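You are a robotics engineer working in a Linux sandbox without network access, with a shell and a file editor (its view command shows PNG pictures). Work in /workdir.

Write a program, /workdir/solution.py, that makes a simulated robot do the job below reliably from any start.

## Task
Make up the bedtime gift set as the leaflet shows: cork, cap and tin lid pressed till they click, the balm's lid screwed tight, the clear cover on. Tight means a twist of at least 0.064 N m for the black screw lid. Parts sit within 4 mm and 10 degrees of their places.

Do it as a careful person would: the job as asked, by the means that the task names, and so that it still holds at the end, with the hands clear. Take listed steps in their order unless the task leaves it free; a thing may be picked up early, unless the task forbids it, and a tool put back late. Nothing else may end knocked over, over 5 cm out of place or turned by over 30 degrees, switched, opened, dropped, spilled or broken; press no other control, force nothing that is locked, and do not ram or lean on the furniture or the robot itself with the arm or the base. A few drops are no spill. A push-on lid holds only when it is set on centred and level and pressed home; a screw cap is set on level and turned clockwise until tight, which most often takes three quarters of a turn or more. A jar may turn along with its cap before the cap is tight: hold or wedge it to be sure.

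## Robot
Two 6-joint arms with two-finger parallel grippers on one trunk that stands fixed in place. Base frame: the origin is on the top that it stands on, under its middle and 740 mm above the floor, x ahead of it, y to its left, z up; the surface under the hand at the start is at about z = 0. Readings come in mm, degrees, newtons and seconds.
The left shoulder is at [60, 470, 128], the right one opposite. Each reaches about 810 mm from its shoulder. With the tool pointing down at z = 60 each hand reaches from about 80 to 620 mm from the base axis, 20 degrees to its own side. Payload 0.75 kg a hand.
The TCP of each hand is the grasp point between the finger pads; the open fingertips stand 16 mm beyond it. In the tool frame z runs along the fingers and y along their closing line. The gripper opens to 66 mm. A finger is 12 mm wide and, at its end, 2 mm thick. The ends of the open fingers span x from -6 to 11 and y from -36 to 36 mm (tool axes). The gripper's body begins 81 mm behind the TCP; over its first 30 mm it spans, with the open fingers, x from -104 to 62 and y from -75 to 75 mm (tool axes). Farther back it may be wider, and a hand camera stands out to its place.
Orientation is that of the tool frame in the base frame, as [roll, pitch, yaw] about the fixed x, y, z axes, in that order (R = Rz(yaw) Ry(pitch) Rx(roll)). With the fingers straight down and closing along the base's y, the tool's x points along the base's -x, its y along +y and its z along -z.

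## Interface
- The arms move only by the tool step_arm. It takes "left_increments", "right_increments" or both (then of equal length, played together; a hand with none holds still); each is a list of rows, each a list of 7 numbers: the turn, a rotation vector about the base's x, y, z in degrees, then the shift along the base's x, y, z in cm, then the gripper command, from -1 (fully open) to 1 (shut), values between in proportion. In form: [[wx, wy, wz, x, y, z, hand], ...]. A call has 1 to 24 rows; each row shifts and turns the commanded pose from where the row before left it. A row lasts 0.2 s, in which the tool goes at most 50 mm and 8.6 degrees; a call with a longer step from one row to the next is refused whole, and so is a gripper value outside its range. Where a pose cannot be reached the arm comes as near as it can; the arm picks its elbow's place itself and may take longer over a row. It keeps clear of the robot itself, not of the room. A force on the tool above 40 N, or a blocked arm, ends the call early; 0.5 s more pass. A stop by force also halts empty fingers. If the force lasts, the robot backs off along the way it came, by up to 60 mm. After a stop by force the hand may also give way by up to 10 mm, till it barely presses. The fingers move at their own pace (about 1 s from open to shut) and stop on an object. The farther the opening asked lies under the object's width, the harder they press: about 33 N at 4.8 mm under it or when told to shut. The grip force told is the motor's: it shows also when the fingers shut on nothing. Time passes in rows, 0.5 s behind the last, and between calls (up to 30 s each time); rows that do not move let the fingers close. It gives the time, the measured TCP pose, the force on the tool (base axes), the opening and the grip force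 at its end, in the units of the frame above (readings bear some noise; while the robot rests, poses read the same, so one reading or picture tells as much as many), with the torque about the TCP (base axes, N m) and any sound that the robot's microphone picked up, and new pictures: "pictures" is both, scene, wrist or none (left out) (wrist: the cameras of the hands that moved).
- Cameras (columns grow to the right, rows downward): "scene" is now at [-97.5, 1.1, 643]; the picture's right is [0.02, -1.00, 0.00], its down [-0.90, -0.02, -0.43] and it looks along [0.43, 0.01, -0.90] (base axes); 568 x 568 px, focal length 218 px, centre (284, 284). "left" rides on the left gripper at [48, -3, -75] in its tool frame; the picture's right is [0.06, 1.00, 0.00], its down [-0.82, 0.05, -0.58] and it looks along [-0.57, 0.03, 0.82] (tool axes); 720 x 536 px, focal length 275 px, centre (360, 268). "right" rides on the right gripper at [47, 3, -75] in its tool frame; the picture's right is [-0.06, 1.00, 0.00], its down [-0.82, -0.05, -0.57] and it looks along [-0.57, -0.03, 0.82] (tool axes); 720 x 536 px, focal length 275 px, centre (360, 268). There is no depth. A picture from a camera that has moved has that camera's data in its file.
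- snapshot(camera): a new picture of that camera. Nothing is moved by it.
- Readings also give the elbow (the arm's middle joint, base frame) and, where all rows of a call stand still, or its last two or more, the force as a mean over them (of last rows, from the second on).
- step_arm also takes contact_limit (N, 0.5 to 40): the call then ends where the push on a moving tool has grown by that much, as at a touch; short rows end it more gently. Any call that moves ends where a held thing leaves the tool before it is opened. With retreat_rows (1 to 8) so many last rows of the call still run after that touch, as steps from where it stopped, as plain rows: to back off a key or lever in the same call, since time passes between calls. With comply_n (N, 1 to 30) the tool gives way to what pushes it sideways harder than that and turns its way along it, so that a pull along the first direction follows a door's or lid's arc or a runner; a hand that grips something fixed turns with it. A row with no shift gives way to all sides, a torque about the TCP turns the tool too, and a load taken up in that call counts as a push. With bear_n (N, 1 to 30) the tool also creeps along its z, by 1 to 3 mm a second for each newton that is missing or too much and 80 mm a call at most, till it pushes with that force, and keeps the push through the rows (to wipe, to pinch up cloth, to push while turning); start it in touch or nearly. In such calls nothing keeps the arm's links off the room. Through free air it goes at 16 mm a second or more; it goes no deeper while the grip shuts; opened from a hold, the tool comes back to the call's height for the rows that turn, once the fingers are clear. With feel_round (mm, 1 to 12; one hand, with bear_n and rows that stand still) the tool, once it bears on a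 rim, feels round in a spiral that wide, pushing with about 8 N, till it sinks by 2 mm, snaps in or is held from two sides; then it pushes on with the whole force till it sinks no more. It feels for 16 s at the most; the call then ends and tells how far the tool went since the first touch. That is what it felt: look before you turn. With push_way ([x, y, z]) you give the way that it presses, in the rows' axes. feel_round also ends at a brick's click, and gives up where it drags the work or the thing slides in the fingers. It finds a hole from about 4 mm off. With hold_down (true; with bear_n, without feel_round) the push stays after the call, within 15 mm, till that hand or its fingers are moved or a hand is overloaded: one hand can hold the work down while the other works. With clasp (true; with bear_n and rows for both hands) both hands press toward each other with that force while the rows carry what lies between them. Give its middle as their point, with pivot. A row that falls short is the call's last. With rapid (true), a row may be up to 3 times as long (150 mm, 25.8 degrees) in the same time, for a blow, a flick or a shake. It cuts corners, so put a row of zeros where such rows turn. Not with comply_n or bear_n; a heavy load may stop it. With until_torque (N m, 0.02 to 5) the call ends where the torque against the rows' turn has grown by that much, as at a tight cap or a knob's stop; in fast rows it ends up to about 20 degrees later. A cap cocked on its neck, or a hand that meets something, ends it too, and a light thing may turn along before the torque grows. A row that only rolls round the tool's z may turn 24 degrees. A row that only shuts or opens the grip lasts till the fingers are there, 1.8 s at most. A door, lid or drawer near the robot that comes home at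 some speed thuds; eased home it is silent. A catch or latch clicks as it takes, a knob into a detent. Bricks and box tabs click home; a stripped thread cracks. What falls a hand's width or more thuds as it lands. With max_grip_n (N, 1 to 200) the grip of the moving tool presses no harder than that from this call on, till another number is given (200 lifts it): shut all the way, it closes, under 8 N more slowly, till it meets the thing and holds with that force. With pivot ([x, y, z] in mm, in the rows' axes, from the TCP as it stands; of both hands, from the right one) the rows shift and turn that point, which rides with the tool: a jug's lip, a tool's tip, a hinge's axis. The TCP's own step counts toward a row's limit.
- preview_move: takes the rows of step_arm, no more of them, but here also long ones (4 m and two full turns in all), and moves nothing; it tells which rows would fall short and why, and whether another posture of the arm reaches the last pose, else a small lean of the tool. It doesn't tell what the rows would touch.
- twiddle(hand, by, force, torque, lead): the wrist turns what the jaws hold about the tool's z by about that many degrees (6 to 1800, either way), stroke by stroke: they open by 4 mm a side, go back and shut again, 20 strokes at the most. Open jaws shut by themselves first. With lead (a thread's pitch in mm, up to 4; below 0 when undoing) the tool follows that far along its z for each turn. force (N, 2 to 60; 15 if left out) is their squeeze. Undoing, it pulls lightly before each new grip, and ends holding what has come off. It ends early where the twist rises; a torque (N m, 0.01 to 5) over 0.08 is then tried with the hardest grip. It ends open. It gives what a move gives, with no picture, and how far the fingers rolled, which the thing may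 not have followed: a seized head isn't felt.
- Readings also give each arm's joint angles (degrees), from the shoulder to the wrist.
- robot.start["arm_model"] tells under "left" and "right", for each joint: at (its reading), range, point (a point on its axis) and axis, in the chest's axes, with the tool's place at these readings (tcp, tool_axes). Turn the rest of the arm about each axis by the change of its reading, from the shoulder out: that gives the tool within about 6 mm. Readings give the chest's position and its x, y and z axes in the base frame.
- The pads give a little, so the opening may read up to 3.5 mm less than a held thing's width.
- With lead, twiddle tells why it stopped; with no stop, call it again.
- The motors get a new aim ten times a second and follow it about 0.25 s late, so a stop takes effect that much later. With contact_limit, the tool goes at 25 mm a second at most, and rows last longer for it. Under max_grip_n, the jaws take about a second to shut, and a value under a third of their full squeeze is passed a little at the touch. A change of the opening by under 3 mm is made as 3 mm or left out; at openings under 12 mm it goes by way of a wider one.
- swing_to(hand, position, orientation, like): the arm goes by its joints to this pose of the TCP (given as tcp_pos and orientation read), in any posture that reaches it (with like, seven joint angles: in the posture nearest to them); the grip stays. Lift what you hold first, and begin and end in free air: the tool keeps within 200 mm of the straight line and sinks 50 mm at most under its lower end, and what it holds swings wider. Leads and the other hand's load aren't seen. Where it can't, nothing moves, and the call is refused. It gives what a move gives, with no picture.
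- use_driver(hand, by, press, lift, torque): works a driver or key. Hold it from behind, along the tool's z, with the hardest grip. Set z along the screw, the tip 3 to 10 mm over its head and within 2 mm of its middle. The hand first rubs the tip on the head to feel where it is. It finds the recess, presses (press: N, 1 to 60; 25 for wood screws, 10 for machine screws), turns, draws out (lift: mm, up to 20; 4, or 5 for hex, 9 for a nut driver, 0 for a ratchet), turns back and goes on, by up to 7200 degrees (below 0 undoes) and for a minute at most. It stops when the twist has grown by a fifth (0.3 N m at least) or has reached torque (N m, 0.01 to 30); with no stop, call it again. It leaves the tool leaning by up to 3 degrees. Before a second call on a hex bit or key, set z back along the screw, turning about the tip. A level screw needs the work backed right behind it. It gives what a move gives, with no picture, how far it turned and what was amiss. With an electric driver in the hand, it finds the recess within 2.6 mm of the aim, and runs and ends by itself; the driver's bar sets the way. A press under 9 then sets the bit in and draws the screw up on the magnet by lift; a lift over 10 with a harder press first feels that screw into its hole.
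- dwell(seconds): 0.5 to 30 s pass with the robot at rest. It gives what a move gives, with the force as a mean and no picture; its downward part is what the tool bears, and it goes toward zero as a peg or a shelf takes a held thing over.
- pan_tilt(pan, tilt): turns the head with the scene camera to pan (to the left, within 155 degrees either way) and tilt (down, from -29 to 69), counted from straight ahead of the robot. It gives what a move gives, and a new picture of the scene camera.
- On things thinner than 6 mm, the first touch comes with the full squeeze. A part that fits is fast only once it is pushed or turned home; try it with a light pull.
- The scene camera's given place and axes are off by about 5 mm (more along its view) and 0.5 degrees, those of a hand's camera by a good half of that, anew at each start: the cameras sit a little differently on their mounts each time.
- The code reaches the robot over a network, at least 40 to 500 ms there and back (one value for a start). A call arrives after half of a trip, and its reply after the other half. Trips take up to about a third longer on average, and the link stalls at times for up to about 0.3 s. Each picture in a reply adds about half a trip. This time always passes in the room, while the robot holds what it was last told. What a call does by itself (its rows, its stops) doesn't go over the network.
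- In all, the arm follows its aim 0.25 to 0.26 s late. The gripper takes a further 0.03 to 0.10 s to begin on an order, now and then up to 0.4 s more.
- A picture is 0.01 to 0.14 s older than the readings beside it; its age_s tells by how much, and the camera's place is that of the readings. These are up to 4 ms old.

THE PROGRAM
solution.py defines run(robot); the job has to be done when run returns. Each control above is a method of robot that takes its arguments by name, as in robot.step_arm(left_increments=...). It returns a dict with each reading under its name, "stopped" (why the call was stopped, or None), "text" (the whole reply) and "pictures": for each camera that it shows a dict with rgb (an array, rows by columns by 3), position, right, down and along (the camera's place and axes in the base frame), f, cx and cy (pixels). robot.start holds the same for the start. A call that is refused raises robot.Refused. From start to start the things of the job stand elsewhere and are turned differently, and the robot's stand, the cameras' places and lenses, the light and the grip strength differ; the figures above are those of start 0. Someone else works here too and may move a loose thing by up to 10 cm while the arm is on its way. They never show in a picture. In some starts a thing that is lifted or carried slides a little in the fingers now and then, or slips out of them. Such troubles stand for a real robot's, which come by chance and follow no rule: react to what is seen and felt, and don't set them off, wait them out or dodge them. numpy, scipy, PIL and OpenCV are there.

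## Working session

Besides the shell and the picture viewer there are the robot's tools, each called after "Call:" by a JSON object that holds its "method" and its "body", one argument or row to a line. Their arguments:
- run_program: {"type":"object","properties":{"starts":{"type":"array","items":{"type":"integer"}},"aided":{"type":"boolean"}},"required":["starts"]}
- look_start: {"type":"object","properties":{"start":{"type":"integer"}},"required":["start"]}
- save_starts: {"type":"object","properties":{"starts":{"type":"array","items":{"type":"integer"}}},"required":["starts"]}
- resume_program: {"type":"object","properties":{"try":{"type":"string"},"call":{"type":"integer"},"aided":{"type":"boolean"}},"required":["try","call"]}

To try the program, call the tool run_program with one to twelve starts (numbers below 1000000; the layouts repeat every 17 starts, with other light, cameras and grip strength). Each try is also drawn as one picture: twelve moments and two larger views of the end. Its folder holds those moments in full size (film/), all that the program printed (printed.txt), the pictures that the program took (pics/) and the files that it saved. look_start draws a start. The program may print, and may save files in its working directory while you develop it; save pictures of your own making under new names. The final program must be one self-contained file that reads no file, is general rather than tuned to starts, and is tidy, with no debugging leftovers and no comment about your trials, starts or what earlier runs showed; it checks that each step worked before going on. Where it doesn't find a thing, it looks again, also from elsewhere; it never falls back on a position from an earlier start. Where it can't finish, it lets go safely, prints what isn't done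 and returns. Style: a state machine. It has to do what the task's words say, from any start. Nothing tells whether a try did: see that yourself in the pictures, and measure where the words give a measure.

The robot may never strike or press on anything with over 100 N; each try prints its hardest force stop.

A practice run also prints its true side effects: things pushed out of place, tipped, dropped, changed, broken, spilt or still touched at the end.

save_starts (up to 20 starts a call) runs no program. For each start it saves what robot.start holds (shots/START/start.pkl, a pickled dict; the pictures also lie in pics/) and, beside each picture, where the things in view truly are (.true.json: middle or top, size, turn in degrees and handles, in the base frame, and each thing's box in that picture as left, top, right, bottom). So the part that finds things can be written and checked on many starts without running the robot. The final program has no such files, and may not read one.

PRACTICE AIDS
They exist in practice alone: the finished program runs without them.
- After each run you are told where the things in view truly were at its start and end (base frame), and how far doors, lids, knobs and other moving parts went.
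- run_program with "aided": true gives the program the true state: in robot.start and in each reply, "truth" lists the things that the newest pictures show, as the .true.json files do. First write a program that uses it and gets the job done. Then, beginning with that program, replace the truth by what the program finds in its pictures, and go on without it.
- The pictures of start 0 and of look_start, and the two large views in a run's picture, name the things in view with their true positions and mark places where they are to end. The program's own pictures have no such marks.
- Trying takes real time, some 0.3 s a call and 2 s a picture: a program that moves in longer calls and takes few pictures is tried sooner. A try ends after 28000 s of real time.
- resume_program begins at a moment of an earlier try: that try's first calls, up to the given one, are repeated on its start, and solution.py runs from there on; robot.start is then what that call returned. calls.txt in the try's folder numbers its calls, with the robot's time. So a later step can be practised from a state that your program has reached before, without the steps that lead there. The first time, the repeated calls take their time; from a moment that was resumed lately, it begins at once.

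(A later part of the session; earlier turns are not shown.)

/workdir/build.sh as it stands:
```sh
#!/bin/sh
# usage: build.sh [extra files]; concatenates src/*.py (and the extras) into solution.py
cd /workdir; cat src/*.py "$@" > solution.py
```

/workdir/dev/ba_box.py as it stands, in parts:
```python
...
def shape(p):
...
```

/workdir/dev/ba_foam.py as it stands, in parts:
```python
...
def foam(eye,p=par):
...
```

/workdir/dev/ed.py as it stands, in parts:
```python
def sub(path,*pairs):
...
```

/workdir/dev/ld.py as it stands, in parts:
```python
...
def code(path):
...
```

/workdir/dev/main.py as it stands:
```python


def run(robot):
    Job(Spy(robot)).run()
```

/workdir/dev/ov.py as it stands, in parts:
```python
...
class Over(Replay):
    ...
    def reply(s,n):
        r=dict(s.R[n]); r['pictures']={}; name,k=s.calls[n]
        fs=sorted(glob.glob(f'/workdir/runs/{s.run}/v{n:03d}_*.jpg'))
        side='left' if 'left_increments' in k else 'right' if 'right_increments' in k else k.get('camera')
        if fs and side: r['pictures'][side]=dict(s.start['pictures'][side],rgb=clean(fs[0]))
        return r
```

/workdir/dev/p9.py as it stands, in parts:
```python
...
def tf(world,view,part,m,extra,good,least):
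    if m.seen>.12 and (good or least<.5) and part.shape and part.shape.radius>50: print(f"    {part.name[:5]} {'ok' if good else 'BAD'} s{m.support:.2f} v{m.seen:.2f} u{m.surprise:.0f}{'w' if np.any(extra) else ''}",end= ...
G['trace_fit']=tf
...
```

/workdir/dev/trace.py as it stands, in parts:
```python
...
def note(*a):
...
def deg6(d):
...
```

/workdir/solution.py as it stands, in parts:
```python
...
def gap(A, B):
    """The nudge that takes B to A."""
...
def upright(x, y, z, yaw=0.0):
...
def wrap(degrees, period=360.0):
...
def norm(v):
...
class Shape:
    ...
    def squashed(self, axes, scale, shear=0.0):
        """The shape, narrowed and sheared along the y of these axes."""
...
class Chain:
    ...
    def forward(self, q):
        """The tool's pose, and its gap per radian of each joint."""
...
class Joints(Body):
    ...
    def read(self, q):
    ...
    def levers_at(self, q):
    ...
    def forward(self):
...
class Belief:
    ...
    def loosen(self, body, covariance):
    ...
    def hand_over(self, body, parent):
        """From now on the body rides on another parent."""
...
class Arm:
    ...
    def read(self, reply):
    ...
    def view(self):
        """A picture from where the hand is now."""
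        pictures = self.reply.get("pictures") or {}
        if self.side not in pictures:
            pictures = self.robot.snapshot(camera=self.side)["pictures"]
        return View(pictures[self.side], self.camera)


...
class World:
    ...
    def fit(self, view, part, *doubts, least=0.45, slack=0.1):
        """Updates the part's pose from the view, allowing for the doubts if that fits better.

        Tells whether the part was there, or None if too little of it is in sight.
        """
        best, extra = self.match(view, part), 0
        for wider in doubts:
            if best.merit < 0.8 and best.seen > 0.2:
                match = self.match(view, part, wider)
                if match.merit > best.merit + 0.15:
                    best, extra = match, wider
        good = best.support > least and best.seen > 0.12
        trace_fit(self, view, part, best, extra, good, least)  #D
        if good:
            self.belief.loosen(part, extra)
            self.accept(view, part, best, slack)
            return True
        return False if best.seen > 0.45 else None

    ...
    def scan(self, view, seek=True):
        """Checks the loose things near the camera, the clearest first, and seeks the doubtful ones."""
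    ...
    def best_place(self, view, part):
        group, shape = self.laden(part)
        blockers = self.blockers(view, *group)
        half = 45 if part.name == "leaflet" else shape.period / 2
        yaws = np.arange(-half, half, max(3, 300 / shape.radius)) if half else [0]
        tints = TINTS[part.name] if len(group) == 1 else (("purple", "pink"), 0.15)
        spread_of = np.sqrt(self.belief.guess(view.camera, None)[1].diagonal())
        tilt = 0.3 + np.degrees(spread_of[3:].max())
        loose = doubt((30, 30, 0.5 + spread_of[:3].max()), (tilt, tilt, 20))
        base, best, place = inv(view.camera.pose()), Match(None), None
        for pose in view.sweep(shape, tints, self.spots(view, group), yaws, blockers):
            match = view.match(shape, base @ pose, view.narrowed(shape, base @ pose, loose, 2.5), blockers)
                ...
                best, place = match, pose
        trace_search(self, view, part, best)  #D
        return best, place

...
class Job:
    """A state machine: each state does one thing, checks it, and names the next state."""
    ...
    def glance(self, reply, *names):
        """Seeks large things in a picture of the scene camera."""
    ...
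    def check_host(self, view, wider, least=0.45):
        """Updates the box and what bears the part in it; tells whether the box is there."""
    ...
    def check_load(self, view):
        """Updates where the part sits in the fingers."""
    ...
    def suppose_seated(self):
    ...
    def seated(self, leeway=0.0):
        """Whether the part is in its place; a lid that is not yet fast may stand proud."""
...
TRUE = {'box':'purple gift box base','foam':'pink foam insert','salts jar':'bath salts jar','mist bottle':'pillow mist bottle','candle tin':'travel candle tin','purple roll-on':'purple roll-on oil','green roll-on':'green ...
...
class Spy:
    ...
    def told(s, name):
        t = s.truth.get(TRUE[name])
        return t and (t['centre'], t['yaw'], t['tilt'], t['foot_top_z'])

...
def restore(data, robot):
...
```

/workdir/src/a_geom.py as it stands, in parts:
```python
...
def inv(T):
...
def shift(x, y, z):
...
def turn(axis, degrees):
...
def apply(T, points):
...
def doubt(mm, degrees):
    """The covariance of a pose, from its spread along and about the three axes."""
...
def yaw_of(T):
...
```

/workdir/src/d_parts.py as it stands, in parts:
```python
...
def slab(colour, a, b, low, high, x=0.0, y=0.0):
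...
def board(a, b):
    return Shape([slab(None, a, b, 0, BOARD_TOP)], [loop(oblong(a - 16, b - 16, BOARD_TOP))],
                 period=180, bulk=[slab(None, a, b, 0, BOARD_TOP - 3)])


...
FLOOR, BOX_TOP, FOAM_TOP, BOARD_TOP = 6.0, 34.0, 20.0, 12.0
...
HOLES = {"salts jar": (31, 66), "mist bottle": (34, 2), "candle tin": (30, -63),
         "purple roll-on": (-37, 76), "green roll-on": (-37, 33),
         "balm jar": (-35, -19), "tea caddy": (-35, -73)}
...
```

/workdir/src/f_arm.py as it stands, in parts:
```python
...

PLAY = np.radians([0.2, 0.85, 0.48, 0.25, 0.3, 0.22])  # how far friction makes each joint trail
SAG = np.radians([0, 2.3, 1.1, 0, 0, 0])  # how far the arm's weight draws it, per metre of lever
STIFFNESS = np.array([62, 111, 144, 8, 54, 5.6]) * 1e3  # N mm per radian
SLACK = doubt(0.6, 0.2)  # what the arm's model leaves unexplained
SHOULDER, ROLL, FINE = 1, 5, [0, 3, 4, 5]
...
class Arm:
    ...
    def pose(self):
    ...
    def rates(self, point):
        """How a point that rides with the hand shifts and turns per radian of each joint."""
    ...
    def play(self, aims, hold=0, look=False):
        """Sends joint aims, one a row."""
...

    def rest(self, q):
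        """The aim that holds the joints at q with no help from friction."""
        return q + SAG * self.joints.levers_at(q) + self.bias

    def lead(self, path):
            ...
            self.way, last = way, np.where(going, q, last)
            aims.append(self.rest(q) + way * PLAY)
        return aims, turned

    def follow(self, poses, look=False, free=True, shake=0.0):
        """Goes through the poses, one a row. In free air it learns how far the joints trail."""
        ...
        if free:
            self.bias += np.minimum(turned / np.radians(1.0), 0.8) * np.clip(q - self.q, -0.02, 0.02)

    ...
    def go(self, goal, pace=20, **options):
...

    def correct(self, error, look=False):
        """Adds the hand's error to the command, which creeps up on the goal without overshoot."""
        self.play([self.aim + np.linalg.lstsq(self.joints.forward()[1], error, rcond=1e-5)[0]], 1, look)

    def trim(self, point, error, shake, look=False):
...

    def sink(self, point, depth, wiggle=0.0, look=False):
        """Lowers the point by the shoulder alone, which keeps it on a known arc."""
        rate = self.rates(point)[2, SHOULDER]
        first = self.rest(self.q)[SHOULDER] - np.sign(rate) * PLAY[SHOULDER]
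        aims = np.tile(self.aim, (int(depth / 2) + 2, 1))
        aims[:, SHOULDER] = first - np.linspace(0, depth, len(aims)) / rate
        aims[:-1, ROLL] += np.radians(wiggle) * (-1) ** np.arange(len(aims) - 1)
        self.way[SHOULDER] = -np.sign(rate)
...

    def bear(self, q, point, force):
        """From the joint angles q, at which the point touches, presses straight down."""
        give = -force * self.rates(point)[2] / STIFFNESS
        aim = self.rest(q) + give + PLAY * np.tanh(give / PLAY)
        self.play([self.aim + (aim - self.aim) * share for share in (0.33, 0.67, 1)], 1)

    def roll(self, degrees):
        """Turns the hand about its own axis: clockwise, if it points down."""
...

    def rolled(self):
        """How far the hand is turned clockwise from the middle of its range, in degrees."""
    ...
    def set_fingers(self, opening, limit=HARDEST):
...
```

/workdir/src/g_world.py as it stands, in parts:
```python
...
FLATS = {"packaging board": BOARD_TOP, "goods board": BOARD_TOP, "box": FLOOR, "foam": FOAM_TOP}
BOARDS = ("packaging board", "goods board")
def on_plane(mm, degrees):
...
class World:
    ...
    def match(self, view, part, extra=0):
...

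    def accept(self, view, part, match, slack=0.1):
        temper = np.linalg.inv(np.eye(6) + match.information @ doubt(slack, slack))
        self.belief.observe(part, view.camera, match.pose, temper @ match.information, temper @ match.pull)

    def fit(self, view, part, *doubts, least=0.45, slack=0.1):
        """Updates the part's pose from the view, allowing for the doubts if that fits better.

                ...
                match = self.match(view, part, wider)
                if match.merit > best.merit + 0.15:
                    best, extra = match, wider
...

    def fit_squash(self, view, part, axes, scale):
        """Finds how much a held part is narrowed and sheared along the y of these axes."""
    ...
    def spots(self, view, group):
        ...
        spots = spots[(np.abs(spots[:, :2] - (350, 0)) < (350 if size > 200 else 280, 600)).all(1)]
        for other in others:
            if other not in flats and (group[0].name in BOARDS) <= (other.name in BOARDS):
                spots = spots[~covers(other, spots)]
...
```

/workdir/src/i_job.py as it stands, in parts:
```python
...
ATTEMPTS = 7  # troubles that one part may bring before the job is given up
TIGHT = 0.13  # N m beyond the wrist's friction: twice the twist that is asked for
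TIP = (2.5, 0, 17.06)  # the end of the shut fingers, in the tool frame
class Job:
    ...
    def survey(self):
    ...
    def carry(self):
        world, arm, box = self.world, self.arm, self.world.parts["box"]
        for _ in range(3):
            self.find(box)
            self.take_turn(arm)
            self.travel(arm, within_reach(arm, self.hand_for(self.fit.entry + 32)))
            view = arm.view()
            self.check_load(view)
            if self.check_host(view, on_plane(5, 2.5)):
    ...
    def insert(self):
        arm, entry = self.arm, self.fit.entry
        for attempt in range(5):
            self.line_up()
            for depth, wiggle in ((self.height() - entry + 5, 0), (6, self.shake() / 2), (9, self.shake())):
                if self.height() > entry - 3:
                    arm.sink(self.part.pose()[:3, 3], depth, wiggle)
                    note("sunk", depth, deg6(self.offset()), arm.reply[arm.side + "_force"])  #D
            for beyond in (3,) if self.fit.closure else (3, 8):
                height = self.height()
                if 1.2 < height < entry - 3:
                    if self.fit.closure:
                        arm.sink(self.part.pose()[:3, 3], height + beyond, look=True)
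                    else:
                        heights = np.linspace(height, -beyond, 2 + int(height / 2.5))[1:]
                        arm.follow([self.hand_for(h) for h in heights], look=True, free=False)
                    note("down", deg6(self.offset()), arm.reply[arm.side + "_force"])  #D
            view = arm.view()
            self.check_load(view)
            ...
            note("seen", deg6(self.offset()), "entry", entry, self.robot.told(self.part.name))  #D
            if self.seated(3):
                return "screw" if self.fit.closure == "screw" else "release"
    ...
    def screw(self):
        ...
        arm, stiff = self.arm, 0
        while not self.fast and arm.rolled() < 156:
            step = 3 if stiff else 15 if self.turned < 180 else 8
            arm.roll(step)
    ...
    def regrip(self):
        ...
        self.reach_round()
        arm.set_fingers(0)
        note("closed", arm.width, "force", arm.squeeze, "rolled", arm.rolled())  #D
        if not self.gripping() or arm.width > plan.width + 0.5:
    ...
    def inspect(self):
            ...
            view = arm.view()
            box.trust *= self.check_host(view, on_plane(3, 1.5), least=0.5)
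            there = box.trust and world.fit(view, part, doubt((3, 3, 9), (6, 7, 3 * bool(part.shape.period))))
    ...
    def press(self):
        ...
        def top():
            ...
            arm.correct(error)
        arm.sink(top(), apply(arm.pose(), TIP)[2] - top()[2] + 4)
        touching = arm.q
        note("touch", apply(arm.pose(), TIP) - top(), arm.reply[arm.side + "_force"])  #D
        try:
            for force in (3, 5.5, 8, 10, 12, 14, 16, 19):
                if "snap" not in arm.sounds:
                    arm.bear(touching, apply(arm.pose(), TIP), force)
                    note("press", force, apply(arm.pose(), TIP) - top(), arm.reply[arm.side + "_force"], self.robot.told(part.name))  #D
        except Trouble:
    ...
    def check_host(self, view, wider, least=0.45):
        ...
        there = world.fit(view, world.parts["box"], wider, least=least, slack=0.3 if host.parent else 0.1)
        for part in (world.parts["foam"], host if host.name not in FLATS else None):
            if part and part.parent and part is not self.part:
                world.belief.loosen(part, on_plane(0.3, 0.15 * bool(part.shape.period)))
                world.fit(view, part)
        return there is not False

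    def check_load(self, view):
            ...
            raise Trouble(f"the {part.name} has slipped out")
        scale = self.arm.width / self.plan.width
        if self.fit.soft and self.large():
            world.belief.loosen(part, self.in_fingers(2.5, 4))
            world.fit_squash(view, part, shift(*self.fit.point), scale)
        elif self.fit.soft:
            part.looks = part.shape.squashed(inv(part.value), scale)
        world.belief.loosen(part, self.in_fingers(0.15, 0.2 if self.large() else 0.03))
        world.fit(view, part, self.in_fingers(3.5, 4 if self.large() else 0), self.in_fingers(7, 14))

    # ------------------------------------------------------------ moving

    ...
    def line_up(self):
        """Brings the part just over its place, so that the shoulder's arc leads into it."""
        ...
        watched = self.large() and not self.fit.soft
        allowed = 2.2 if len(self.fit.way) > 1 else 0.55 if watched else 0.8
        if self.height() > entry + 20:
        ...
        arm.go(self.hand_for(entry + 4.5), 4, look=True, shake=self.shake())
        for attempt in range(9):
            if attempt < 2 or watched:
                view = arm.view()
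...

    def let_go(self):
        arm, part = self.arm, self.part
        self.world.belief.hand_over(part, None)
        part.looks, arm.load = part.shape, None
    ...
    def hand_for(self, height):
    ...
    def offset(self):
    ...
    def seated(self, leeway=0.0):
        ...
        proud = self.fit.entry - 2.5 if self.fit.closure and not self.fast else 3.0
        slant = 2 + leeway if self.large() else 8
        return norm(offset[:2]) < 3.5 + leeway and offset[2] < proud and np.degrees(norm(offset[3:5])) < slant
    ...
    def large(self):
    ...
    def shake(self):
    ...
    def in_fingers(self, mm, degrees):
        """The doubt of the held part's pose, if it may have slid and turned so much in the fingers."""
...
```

```bash
cd /workdir; cp -r src tmp/src_016
cd dev; cat ed.py; python3 - <<'E'
from ed import sub
sub('/workdir/src/f_arm.py',
("""PLAY = np.radians([0.2, 0.85, 0.48, 0.25, 0.3, 0.22])  # how far friction makes each joint trail
SAG = np.radians([0, 2.3, 1.1, 0, 0, 0])  # how far the arm's weight draws it, per metre of lever
""","""PLAY = np.radians([0.2, 0.4, 0.29, 0.25, 0.3, 0.22])  # how far friction makes each joint trail
SAG = np.radians([0, 2.9, 1.1, 0, 0, 0])  # how far the arm's weight draws it, per metre of lever
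GRIND = 0.57  # the share of that sag by which the weight adds to the play
"""),
('''    def rest(self, q):
        """The aim that holds the joints at q with no help from friction."""
        return q + SAG * self.joints.levers_at(q) + self.bias
''','''    def rest(self, q, way=0):
        """The aim that holds the joints at q: free of friction, or about to slip the given way."""
        sag = SAG * self.joints.levers_at(q)
        return q + sag + self.bias + way * (PLAY + GRIND * np.abs(sag))
'''),
("aims.append(self.rest(q) + way * PLAY)","aims.append(self.rest(q, way))"),
("np.minimum(turned / np.radians(1.0), 0.8)","np.minimum(turned / np.radians(1.5), 0.55)"),
('''    def sink(self, point, depth, wiggle=0.0, look=False):
        """Lowers the point by the shoulder alone, which keeps it on a known arc."""
        rate = self.rates(point)[2, SHOULDER]
        first = self.rest(self.q)[SHOULDER] - np.sign(rate) * PLAY[SHOULDER]
        aims = np.tile(self.aim, (int(depth / 2) + 2, 1))
        aims[:, SHOULDER] = first - np.linspace(0, depth, len(aims)) / rate
''','''    def lag(self, point):
        """How far the point has stayed above where the shoulder was told to bring it."""
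        rate = self.rates(point)[2, SHOULDER]
        return (self.rest(self.q, -np.sign(rate)) - self.aim)[SHOULDER] * rate

    def sink(self, point, depth, wiggle=0.0, look=False):
        """Lowers the point by the shoulder alone, which keeps it on a known arc."""
        rate, slack = self.rates(point)[2, SHOULDER], max(0, -self.lag(point))
        aims = np.tile(self.aim, (int(depth / 2) + 2, 1))
        aims[:, SHOULDER] -= (slack + np.linspace(0, depth, len(aims))) / rate
'''),
("aim = self.rest(q) + give + PLAY * np.tanh(give / PLAY)","aim = self.rest(q, np.tanh(give / PLAY)) + give"),
('''    def correct(self, error, look=False):
        """Adds the hand's error to the command, which creeps up on the goal without overshoot."""
        self.play([self.aim + np.linalg.lstsq(self.joints.forward()[1], error, rcond=1e-5)[0]], 1, look)
''','''    def turns_for(self, error):
        """The turns of the joints that take out a small error of the hand."""
        return np.linalg.lstsq(self.joints.forward()[1], error, rcond=1e-5)[0]

    def correct(self, error):
        """Adds the hand's error to the command, which creeps up on the goal without overshoot."""
        self.play([self.aim + self.turns_for(error)], 1)
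'''),
('''    def roll(self, degrees):''','''    def ease(self, point):
        """Stops the shoulder from pushing the point down."""
        aim = self.aim.copy()
        aim[SHOULDER] = self.rest(self.q)[SHOULDER]
        if self.lag(point) > 3:
            self.play([aim], 1)

    def roll(self, degrees):'''))
sub('/workdir/src/g_world.py',
("""    def accept(self, view, part, match, slack=0.1):
        temper = np.linalg.inv(np.eye(6) + match.information @ doubt(slack, slack))
""","""    def accept(self, view, part, match, slack=0.1):
        unsure = doubt(4, 1.2) if part.name in BOARDS else doubt(slack, slack)  # their twin edges deceive
        temper = np.linalg.inv(np.eye(6) + match.information @ unsure)
"""),
("if match.merit > best.merit + 0.15:","if match.merit * min(1, match.seen / best.seen + 0.1) > best.merit + 0.15:"))
sub('/workdir/src/d_parts.py',("bulk=[slab(None, a, b, 0, BOARD_TOP - 3)]","bulk=[slab(None, a, b, 0, BOARD_TOP - 5)]"))
sub('/workdir/src/i_job.py',
("TIGHT = 0.13  # N m beyond the wrist's friction: twice the twist that is asked for",
 "TIGHT = 0.2  # N m beyond the wrist's friction: three times the twist that is asked for\nTHREAD = 480  # degrees that the screw lid runs freely at the least"),
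("""            for depth, wiggle in ((self.height() - entry + 5, 0), (6, self.shake() / 2), (9, self.shake())):
                if self.height() > entry - 3:
                    arm.sink(self.part.pose()[:3, 3], depth, wiggle)
                    note("sunk", depth, deg6(self.offset()), arm.reply[arm.side + "_force"])  #D
            for beyond in (3,) if self.fit.closure else (3, 8):
                height = self.height()
                if 1.2 < height < entry - 3:
                    if self.fit.closure:
                        arm.sink(self.part.pose()[:3, 3], height + beyond, look=True)
                    else:
                        heights = np.linspace(height, -beyond, 2 + int(height / 2.5))[1:]
                        arm.follow([self.hand_for(h) for h in heights], look=True, free=False)
                    note("down", deg6(self.offset()), arm.reply[arm.side + "_force"])  #D
""","""            self.lower(2 if self.fit.closure else entry - 3)
            for beyond in () if self.fit.closure else (3, 8):
                height = self.height()
                if 1.2 < height < entry - 3:
                    heights = np.linspace(height, -beyond, 2 + int(height / 2.5))[1:]
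                    arm.follow([self.hand_for(h) for h in heights], look=True, free=False)
                    note("down", deg6(self.offset()), arm.reply[arm.side + "_force"])  #D
"""),
("for attempt in range(5):\n            self.line_up()","for _ in range(5):\n            self.line_up()"),
("step = 3 if stiff else 15 if self.turned < 180 else 8","step = min(4 if stiff else 8 if self.turned >= THREAD else 24, 160 - arm.rolled())"),
("while not self.fast and arm.rolled() < 156:","while not self.fast and arm.rolled() < 155:"),
("""        arm.sink(top(), apply(arm.pose(), TIP)[2] - top()[2] + 4)
        touching = arm.q
        note("touch", apply(arm.pose(), TIP) - top(), arm.reply[arm.side + "_force"])  #D
""","""        for _ in range(3):
            if arm.lag(top()) < 2.5:
                arm.sink(top(), max(0, over()[2]) + 3)
        touching = arm.q
        note("touch", over(), arm.lag(top()), arm.reply[arm.side + "_force"])  #D
"""),
("""                    arm.bear(touching, apply(arm.pose(), TIP), force)
                    note("press", force, apply(arm.pose(), TIP) - top(), arm""","""                    touching = touching - 0.7 * arm.turns_for(np.r_[over()[:2], 0, 0, 0, 0])
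                    arm.bear(touching, top(), force)
                    note("press", force, over(), arm"""),
("""        arm.set_fingers(0)
        arm.go(shift(*top()""","""        def over():
            return apply(arm.pose(), TIP) - top()

        arm.set_fingers(0)
        arm.go(shift(*top()"""),
("""        for part in (world.parts["foam"], host if host.name not in FLATS else None):
            if part and part.parent and part is not self.part:
                world.belief.loosen(part, on_plane(0.3, 0.15 * bool(part.shape.period)))
                world.fit(view, part)
""","""        foam = world.parts["foam"]
        if foam.parent and foam is not self.part:
            world.belief.loosen(foam, on_plane(0.3, 0.15))
            there = world.fit(view, foam, least=0.6) or there
        if host.name not in FLATS:
            world.belief.loosen(host, on_plane(0.3, 0.15 * bool(host.shape.period)))
            world.fit(view, host)
"""),
("""        scale = self.arm.width / self.plan.width
        if self.fit.soft and self.large():
            world.belief.loosen(part, self.in_fingers(2.5, 4))
            world.fit_squash(view, part, shift(*self.fit.point), scale)
        elif self.fit.soft:
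            part.looks = part.shape.squashed(inv(part.value), scale)
""","""        if self.fit.soft:
            if self.large():
                world.belief.loosen(part, self.in_fingers(2.5, 4))
            across = shift(*self.fit.point) @ turn("z", 0 if self.large() else yaw_of(self.plan.hold))
            world.fit_squash(view, part, across, self.arm.width / self.plan.width)
"""),
("0.55 if watched else 0.8","0.85"),
("for attempt in range(9):\n            if attempt < 2 or watched:","for attempt in range(7):\n            if attempt < 2 or watched:"),
('''    def let_go(self):
        arm, part = self.arm, self.part
''','''    def lower(self, height):
        """Sinks the part to that height over its place, and wiggles it where something bears it."""
        arm = self.arm
        for _ in range(5):
            point = self.part.pose()[:3, 3]
            left, lag = self.height() - height, max(0, arm.lag(point))
            if left < 0 or lag > 9:
                return
            arm.sink(point, min(left + 2.5 + lag / 2, 13 - lag), self.shake() * (lag > 3.5))
            note("sunk", left, "lag", lag, arm.lag(point), deg6(self.offset()), arm.reply[arm.side + "_force"])  #D

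    def let_go(self):
        arm, part = self.arm, self.part
        arm.ease(part.pose()[:3, 3])
'''))
E
cd ..; grep -n "def yaw_of" -A4 src/a_geom.py; grep -n "correct(" src/*.py; ./build.sh dev/trace.py dev/main.py; cd dev; python3 p9.py 016_start7 /workdir/solution.py 2>&1 | tail -22
```

```text
def sub(path,*pairs):
    s=open(path).read()
    for a,b in pairs:
        assert s.count(a)==1,(path,a,s.count(a))
        s=s.replace(a,b)
    open(path,'w').write(s)
81:def yaw_of(T):
82-    return np.degrees(np.arctan2(T[1, 0], T[0, 0]))
83-
84-
85-def tilt_of(T):
src/f_arm.py:167:    def correct(self, error):
src/i_job.py:231:            arm.correct(error)
src/i_job.py:392:            arm.correct(0.75 * error)
    packa ok s0.82 v0.41 u5
left box[-5.   3.3  0. ] pack[-5.8  2.9 -0. ] good[-3.8  2.9 -0. ] L [-0.3 -0.2 -0.2 -1.8  2.7 -0.7]
    box ok s0.76 v0.49 u7    goods ok s0.74 v0.69 u2
right box[ 0.2 -0.8  0. ] pack[-2.1  0.3 -0. ] good[ 1.8 -1.1  0. ] L [-0.2 -0.2 -0.2 -1.6  2.4 -0.3]
    box ok s0.76 v0.62 u1    goods ok s0.80 v0.92 u1
6 right box[ 4.8  0.5  0.3] pack[ 0.9  0.9 -0. ] good[ 4.9 -1.6  0.1] L [-0.2 -0.2 -0.3 -1.6  2.2 -0.1]
    box ok s0.73 v0.65 u2    goods ok s0.84 v0.48 u15
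7 right box[ 5.8 -0.4  0.4] pack[ 1.5  0.6 -0. ] good[ 8.9 -1.5  0.1] L [-0.3 -0.2 -0.3 -1.6  2.2 -0. ]
    box ok s0.82 v0.79 u4    packa ok s0.81 v0.66 u0
8 right box[ 5.   0.5  0.3] pack[ 1.8  0.3 -0. ] good[ 7.9 -0.7  0.1] cove[ 3.1  4.4  0.1] L [-0.2 -0.2 -0.3 -1.6  2.2 -0.1]
    packa ok s0.84 v0.65 u12    cover ok s0.56 v0.90 u5
10 left box[ 1.3  2.5  0.4] pack[-1.4  5.6 -0.1] good[ 6.9  1.8  0.1] foam[-4.3  3.8  0.6] cove[-3.5  7.3  0.4] L [-0.5  0.   0.  -2.8  1.6  0.2]
    packa ok s0.90 v0.58 u4    foam ok s0.78 v0.44 u8    cover ok s0.63 v0.98 u4
11 left box[ 0.9  3.   0.4] pack[-2.7  6.1 -0.1] good[ 6.8  2.3  0.1] foam[-5.1  4.6  1.1] cove[-4.1  7.9  0.7] L [ 0.2  0.  -0.1 -3.2  1.8  0.8]
    box ok s0.79 v0.81 u8    goods ok s0.95 v0.51 u4
12 left box[ 1.9  3.4  0.2] pack[-0.9  5.8 -0.1] good[ 7.6  2.6  0.1] foam[-3.5  3.6  1. ] cove[-2.6  7.2  0.8] L [ 0.4  0.3 -0.2 -3.3  1.6  1.1]
    packa ok s0.93 v0.51 u1    foam ok s0.96 v0.26 u4    box ok s0.65 v0.56 u3    cover ok s0.65 v0.84 u4
13 left box[ 2.4  3.6  0.1] pack[-0.9  5.7 -0.1] good[ 7.7  2.6  0.1] foam[-2.7  3.7  1. ] cove[-2.1  6.5  0.8] L [ 0.3  0.2 -0.2 -3.4  1.5  0.9]
    box ok s0.79 v0.42 u0    packa ok s0.90 v0.48 u1    foam ok s0.94 v0.64 u1    cover ok s0.60 v0.90 u0
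14 left box[ 2.5  3.5  0.2] pack[-1.   5.6 -0.1] good[ 7.7  2.6  0.1] foam[-2.5  3.7  1.3] cove[-2.1  6.4  1. ] L [ 0.3  0.3 -0.2 -3.4  1.6  0.9]
    packa ok s0.93 v0.44 u1    box ok s0.64 v0.44 u0    cover ok s0.63 v0.61 u2
15 left box[ 2.6  3.5  0.2] pack[-0.9  5.6 -0.1] good[ 7.7  2.5  0.1] foam[-2.2  3.8  1.3] cove[-1.8  6.4  1. ] L [ 0.3  0.3 -0.2 -3.4  1.6  0.8]
```

```bash
cd /workdir/dev; cat > p10.py <<'E'
from ov import *
import time
np.set_printoptions(precision=1,suppress=True,linewidth=200,sign=' ')
G=code('/workdir/solution.py'); globals().update({k:v for k,v in G.items() if not k.startswith('__') and k not in('run','load')})
for k in ('note','trace_search','trace_fit'): G[k]=lambda *a:None
for run in sys.argv[1:]:
    rb=Over(run); job=Job(rb); w=job.world; t0=time.time()
    T={t['name']:t for n in sorted(rb.R,reverse=True) for t in rb.R[n].get('truth') or []}
    def tp(n):
        t=T[TRUE[n]]; return upright(*t['centre'][:2],t['foot_top_z'][0],wrap(t['yaw']+90,180))
    for arm in w.arms.values(): w.fit(arm.view(),arm.fingers,least=.7)
    job.glance(rb.start,'box',*BOARDS)
    for arm in w.arms.values(): w.scan(arm.view(),seek=False)
    for n in range(1,13):
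        name,k=rb.calls[n]; side='left' if 'left_increments' in k else 'right' if 'right_increments' in k else k.get('hand')
        if not side: continue
        r=rb.reply(n); arm=w.arms[side]; arm.read(r)
        if r['pictures']: v=arm.view(); w.fit(v,arm.fingers,least=.7); w.scan(v)
    E={k:gap(p.pose(),tp(k))[:3] for k,p in w.parts.items() if p.trust and k!='leaflet'}
    print(run,f'{time.time()-t0:.0f}s','missing',[k for k,p in w.parts.items() if not p.trust and k!='leaflet'],'far',{k:e for k,e in E.items() if norm(e)>13},'z',' '.join(f'{k[:4]}{e[2]:.1f}' for k,e in E.items() if abs(e[2])>.7),flush=True)
E
(python3 p10.py 016_start{3,4,6,7,9,11,12,14} > /tmp/a.txt 2>&1 &) ; python3 p10.py 014_start{0,1,2,5,8,13} 015_start{10,16} > /tmp/b.txt 2>&1; sleep 5; cat /tmp/a.txt /tmp/b.txt
```

```text
016_start3 57s missing [] far {'screw lid': array([-52.41, 623.42,  18.38])} z foam0.9 cove0.8 scre18.4
016_start4 42s missing [] far {} z 
016_start6 41s missing [] far {'screw lid': array([-40.46, 694.78,  18.61])} z scre18.6
016_start7 53s missing [] far {'screw lid': array([-39.91, 659.75,  18.4 ])} z foam1.0 cove0.8 scre18.4
016_start9 62s missing [] far {'screw lid': array([-36.88, 593.82,  18.3 ])} z foam1.0 cove0.8 scre18.3
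016_start11 44s missing [] far {'screw lid': array([-27.79, 624.64,  18.46])} z foam0.8 cove1.0 scre18.5
016_start12 40s missing [] far {'screw lid': array([ -5.4 , 707.74,  19.11])} z scre19.1
016_start14 41s missing [] far {} z 
014_start0 49s missing [] far {} z cand-1.3
014_start1 54s missing [] far {'screw lid': array([-20.59, 715.51,  18.55])} z foam0.7 cove0.7 tin 0.9 scre18.6
014_start2 54s missing [] far {} z cand-0.7
014_start5 54s missing ['cork'] far {'screw lid': array([-54.45, 671.12,  18.86])} z cove0.9 scre18.9
014_start8 56s missing [] far {} z 
014_start13 36s missing [] far {} z 
015_start10 36s missing [] far {} z 
015_start16 47s missing ['cork'] far {} z 
```

```bash
cd /workdir/dev; cat > p11.py <<'E'
from ov import *
np.set_printoptions(precision=2,suppress=True,linewidth=200,sign=' ')
G=code('/workdir/solution.py'); globals().update({k:v for k,v in G.items() if not k.startswith('__') and k not in('run','load')})
G['trace_search']=lambda *a:None; G['note']=lambda *a:print('   ',*a)
def tf(world,view,part,m,extra,good,least):
    if m.seen>.12: print(f"    {part.name[:5]} {'ok' if good else 'BAD'} s{m.support:.2f} v{m.seen:.2f} u{m.surprise:.0f}{'w' if np.any(extra) else ''}",end='')
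G['trace_fit']=tf
run,a,b=sys.argv[1],int(sys.argv[2]),int(sys.argv[3]); rel=int(sys.argv[4]) if len(sys.argv)>4 else 999
rb=Over(run); job=restore(open(f'/workdir/runs/{run}/state{a:03d}.pkl','rb').read(),rb); w=job.world; arm=job.arm
for n in range(a+1,b+1):
    name,k=rb.calls[n]; side='left' if 'left_increments' in k else 'right' if 'right_increments' in k else k.get('hand') or k.get('camera')
    r=rb.reply(n)
    if name!='snapshot': w.arms[side].read(r)
    else: w.arms[side].reply=dict(w.arms[side].reply,pictures=r['pictures'])
    if arm.load and arm.width>job.plan.width+5:
        w.belief.hand_over(job.part,None); job.part.looks,arm.load=job.part.shape,None; job.suppose_seated(); w.belief.loosen(w.parts['box'],on_plane(3,2.5))
    if r['pictures'] and side==arm.side:
        v=arm.view()
        if arm.load: job.check_load(v); ok=job.check_host(v,on_plane(2,1))
        else:
            job.suppose_seated(); ok=job.check_host(v,on_plane(3,1.5),least=.5),w.fit(v,job.part,doubt((3,3,9),(6,7,3))),job.seated()
        print('\n',n,ok,deg6(job.offset()))
E
python3 p11.py 016_start4 167 174; python3 p11.py 016_start9 120 129;  python3 p11.py 016_start9 316 327 | tail -4; python3 p11.py 016_start3 307 383 | tail -4;  python3 p11.py 016_start11 320 377 | tail -4
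```

```text
    squash [ 0.8  -0.01] guess 0.8028571428571429
    cork ok s0.67 v0.89 u0    box ok s0.71 v0.29 u1    salts ok s0.86 v0.75 u1
 169 True [ 0.81 -1.23 42.07 -0.09 -0.45  0.31]
    squash [ 0.8  0. ] guess 0.8028571428571429
    cork ok s0.60 v0.88 u0    box ok s0.60 v0.30 u1    foam ok s0.87 v0.12 u5    salts ok s0.71 v0.44 u3
 171 True [ 0.37 -0.75 10.04 -0.18  0.13  0.21]
    squash [ 0.8  -0.01] guess 0.8028571428571429
    cork ok s0.64 v0.87 u0    box ok s0.59 v0.31 u1    salts ok s0.79 v0.45 u1
 172 True [  0.62   1.08  10.85   0.47   0.04   0.1 ]
    squash [ 0.8  -0.01] guess 0.8028571428571429
    cork ok s0.56 v0.77 u0    box ok s0.54 v0.30 u10    salts ok s0.63 v0.24 u6
 174 True [ 0.85  0.93  1.32 -0.29  0.26  0.17]
    squash [ 0.75  0.01] guess 0.7514285714285714
    cork ok s0.72 v0.85 u14    box ok s0.73 v0.40 u3    foam ok s0.84 v0.27 u2    salts ok s0.93 v0.43 u8
 121 True [-4.46  1.86 36.02 -0.62  0.68 -0.19]
    squash [ 0.75  0.  ] guess 0.7514285714285714
    cork ok s0.78 v0.85 u2    box ok s0.74 v0.36 u6    foam ok s0.87 v0.25 u2    salts ok s0.85 v0.20 u1
 123 True [ 1.46 -0.03  8.72  0.53 -0.2   4.17]
    squash [ 0.75  0.01] guess 0.7514285714285714
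    cork ok s0.75 v0.85 u2    box ok s0.68 v0.35 u8    foam ok s0.87 v0.19 u6    salts ok s0.92 v0.14 u1
 124 True [ 0.44 -1.41  9.38  0.05 -0.39  4.22]
    squash [ 0.76  0.  ] guess 0.7514285714285714
    cork ok s0.73 v0.80 u2    box ok s0.71 v0.35 u3    foam ok s0.81 v0.22 u1    salts ok s0.82 v0.22 u0
 129 True [ 0.34  0.87  8.01  0.35 -0.24  4.36]
    cover ok s0.67 v0.35 u4    box ok s0.46 v0.36 u2    foam ok s0.70 v0.12 u1
 325 True [ 0.18 -1.05  1.24 -0.09 -0.11  0.03]
    box BAD s0.43 v0.52 u8    foam ok s0.75 v0.18 u1    cover ok s0.65 v0.47 u5
 327 (True, True, np.True_) [ 0.06 -1.09  0.11  0.13  0.61  0.13]
    cover ok s0.62 v0.36 u8    box ok s0.50 v0.37 u4    foam ok s0.74 v0.14 u1
 381 True [ 2.42 -2.81  0.66 -0.2  -0.3  -0.07]
    box BAD s0.43 v0.50 u0    foam ok s0.75 v0.17 u1    cover ok s0.67 v0.46 u13
 383 (True, True, np.True_) [ 1.06 -1.32  1.14  0.4  -0.14  0.02]
    cover ok s0.60 v0.37 u7    box BAD s0.44 v0.36 u2
 375 True [ 1.35 -4.61  1.69 -1.02 -0.29  0.06]
    box BAD s0.43 v0.50 u9    cover ok s0.73 v0.47 u4
 377 (False, True, np.True_) [-0.05 -0.06  1.28  0.11 -0.24  0.01]
```

```bash
cd /workdir/dev; python3 - <<'E'
from ed import sub
sub('/workdir/src/g_world.py',
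("""        for other in others:
            if other not in flats and""","""        if self.parts["foam"] in flats:  # an empty hole looks like a dark lid
            for hole in apply(self.parts["foam"].pose(), np.array([(*hole, 0) for hole in HOLES.values()])):
                spots = spots[np.linalg.norm((spots - hole)[:, :2], axis=1) > 14]
        for other in others:
            if other not in flats and"""))
sub('/workdir/src/i_job.py',
("box.trust *= self.check_host(view, on_plane(3, 1.5), least=0.5)","box.trust *= self.check_host(view, on_plane(3, 1.5), least=0.35 if part.name == \"cover\" else 0.5)"),
("if self.seated(3):","if self.seated(6):"),
("slant = 2 + leeway if self.large() else 8","slant = 2 + leeway / 2 if self.large() else 8"))
E
cd ..; ./build.sh dev/trace.py dev/main.py; cd dev; (python3 p10.py 016_start{3,6,7} > /tmp/a.txt 2>&1 &); cd ..; timeout 550 python3 dev/fake.py 7 2>&1 | tail -8; cat /tmp/a.txt; grep -E "TROUBLE|sunk|touch" /tmp/fake/log.txt | head -20 | cut -c1-150
```

```text
The gift set is made up.
7 sim 599 cpu 14 calls 275
 19    44 sunk 7.54 lag 0.04 0.03 [ 3.29  2.6  31.49  3.3  -7.3  -0.07] [0.3, 0.0, 0.3]
 31    77 sunk 7.54 lag 0.08 0.07 [-0.87 -1.74 14.48 -0.99  0.42 -0.  ] [0.2, 0.4, 0.1]
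 43   107 sunk 7.48 lag 0.01 0.00 [-0.57 -1.05 14.51 -0.85  0.46 -0.  ] [0.2, 0.4, 0.1]
 55   135 sunk 7.48 lag 0 -0.01 [-0.74 -1.09 14.52 -0.88  0.59 -0.  ] [0.2, 0.4, 0.1]
 66   160 sunk 10.49 lag 0.00 -0.01 [-1.28 -1.83 -0.48 -1.39  0.95 -0.  ] [0.2, 0.4, 0.1]
 73   173 touch [-1.43 -2.09 -9.  ] -0.02 [0.2, 0.4, 0.1]
 84   199 sunk 14.81 lag 0.04 0.03 [-0.55 -0.96  3.86 -1.34  0.72  0.  ] [0.2, 0.4, 0.1]
 85   200 sunk 1.86 lag 0.03 0.02 [-0.77 -1.36 -0.51 -1.79  0.96  0.  ] [0.2, 0.4, 0.1]
 92   214 touch [-0.44 -0.79 -9.01] -0.01 [0.2, 0.4, 0.1]
103   242 sunk 9.90 lag 0.14 0.12 [-0.67 -1.23 -0.56 -1.22  0.52  0.  ] [0.2, 0.4, 0.1]
110   256 touch [-0.61 -1.26 -8.99] 0.00 [0.2, 0.4, 0.1]
122   284 sunk 7.49 lag 0 -0.01 [-0.56 -1.24 14.52 -1.    0.45 -0.  ] [0.2, 0.4, 0.1]
134   312 sunk 7.48 lag 0 -0.01 [-0.74 -1.31 14.53 -1.06  0.6  -0.  ] [0.2, 0.4, 0.1]
145   338 sunk 9.80 lag 0.01 -0.00 [-1.   -2.06 -0.48 -1.51  0.68 -0.  ] [0.2, 0.4, 0.1]
247   528 sunk 7.45 lag 0.00 -0.00 [-0.42 -1.18 14.52 -0.96  0.34 -0.  ] [0.2, 0.4, 0.1]
259   558 sunk 7.50 lag 0.04 0.03 [-0.33 -1.12 14.5  -0.91  0.27 -0.  ] [0.2, 0.4, 0.1]
271   588 sunk 7.48 lag 0 -0.04 [-0.69  1.59 22.48  0.96  0.38 -0.01] [0.3, 0.0, 0.3]
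```

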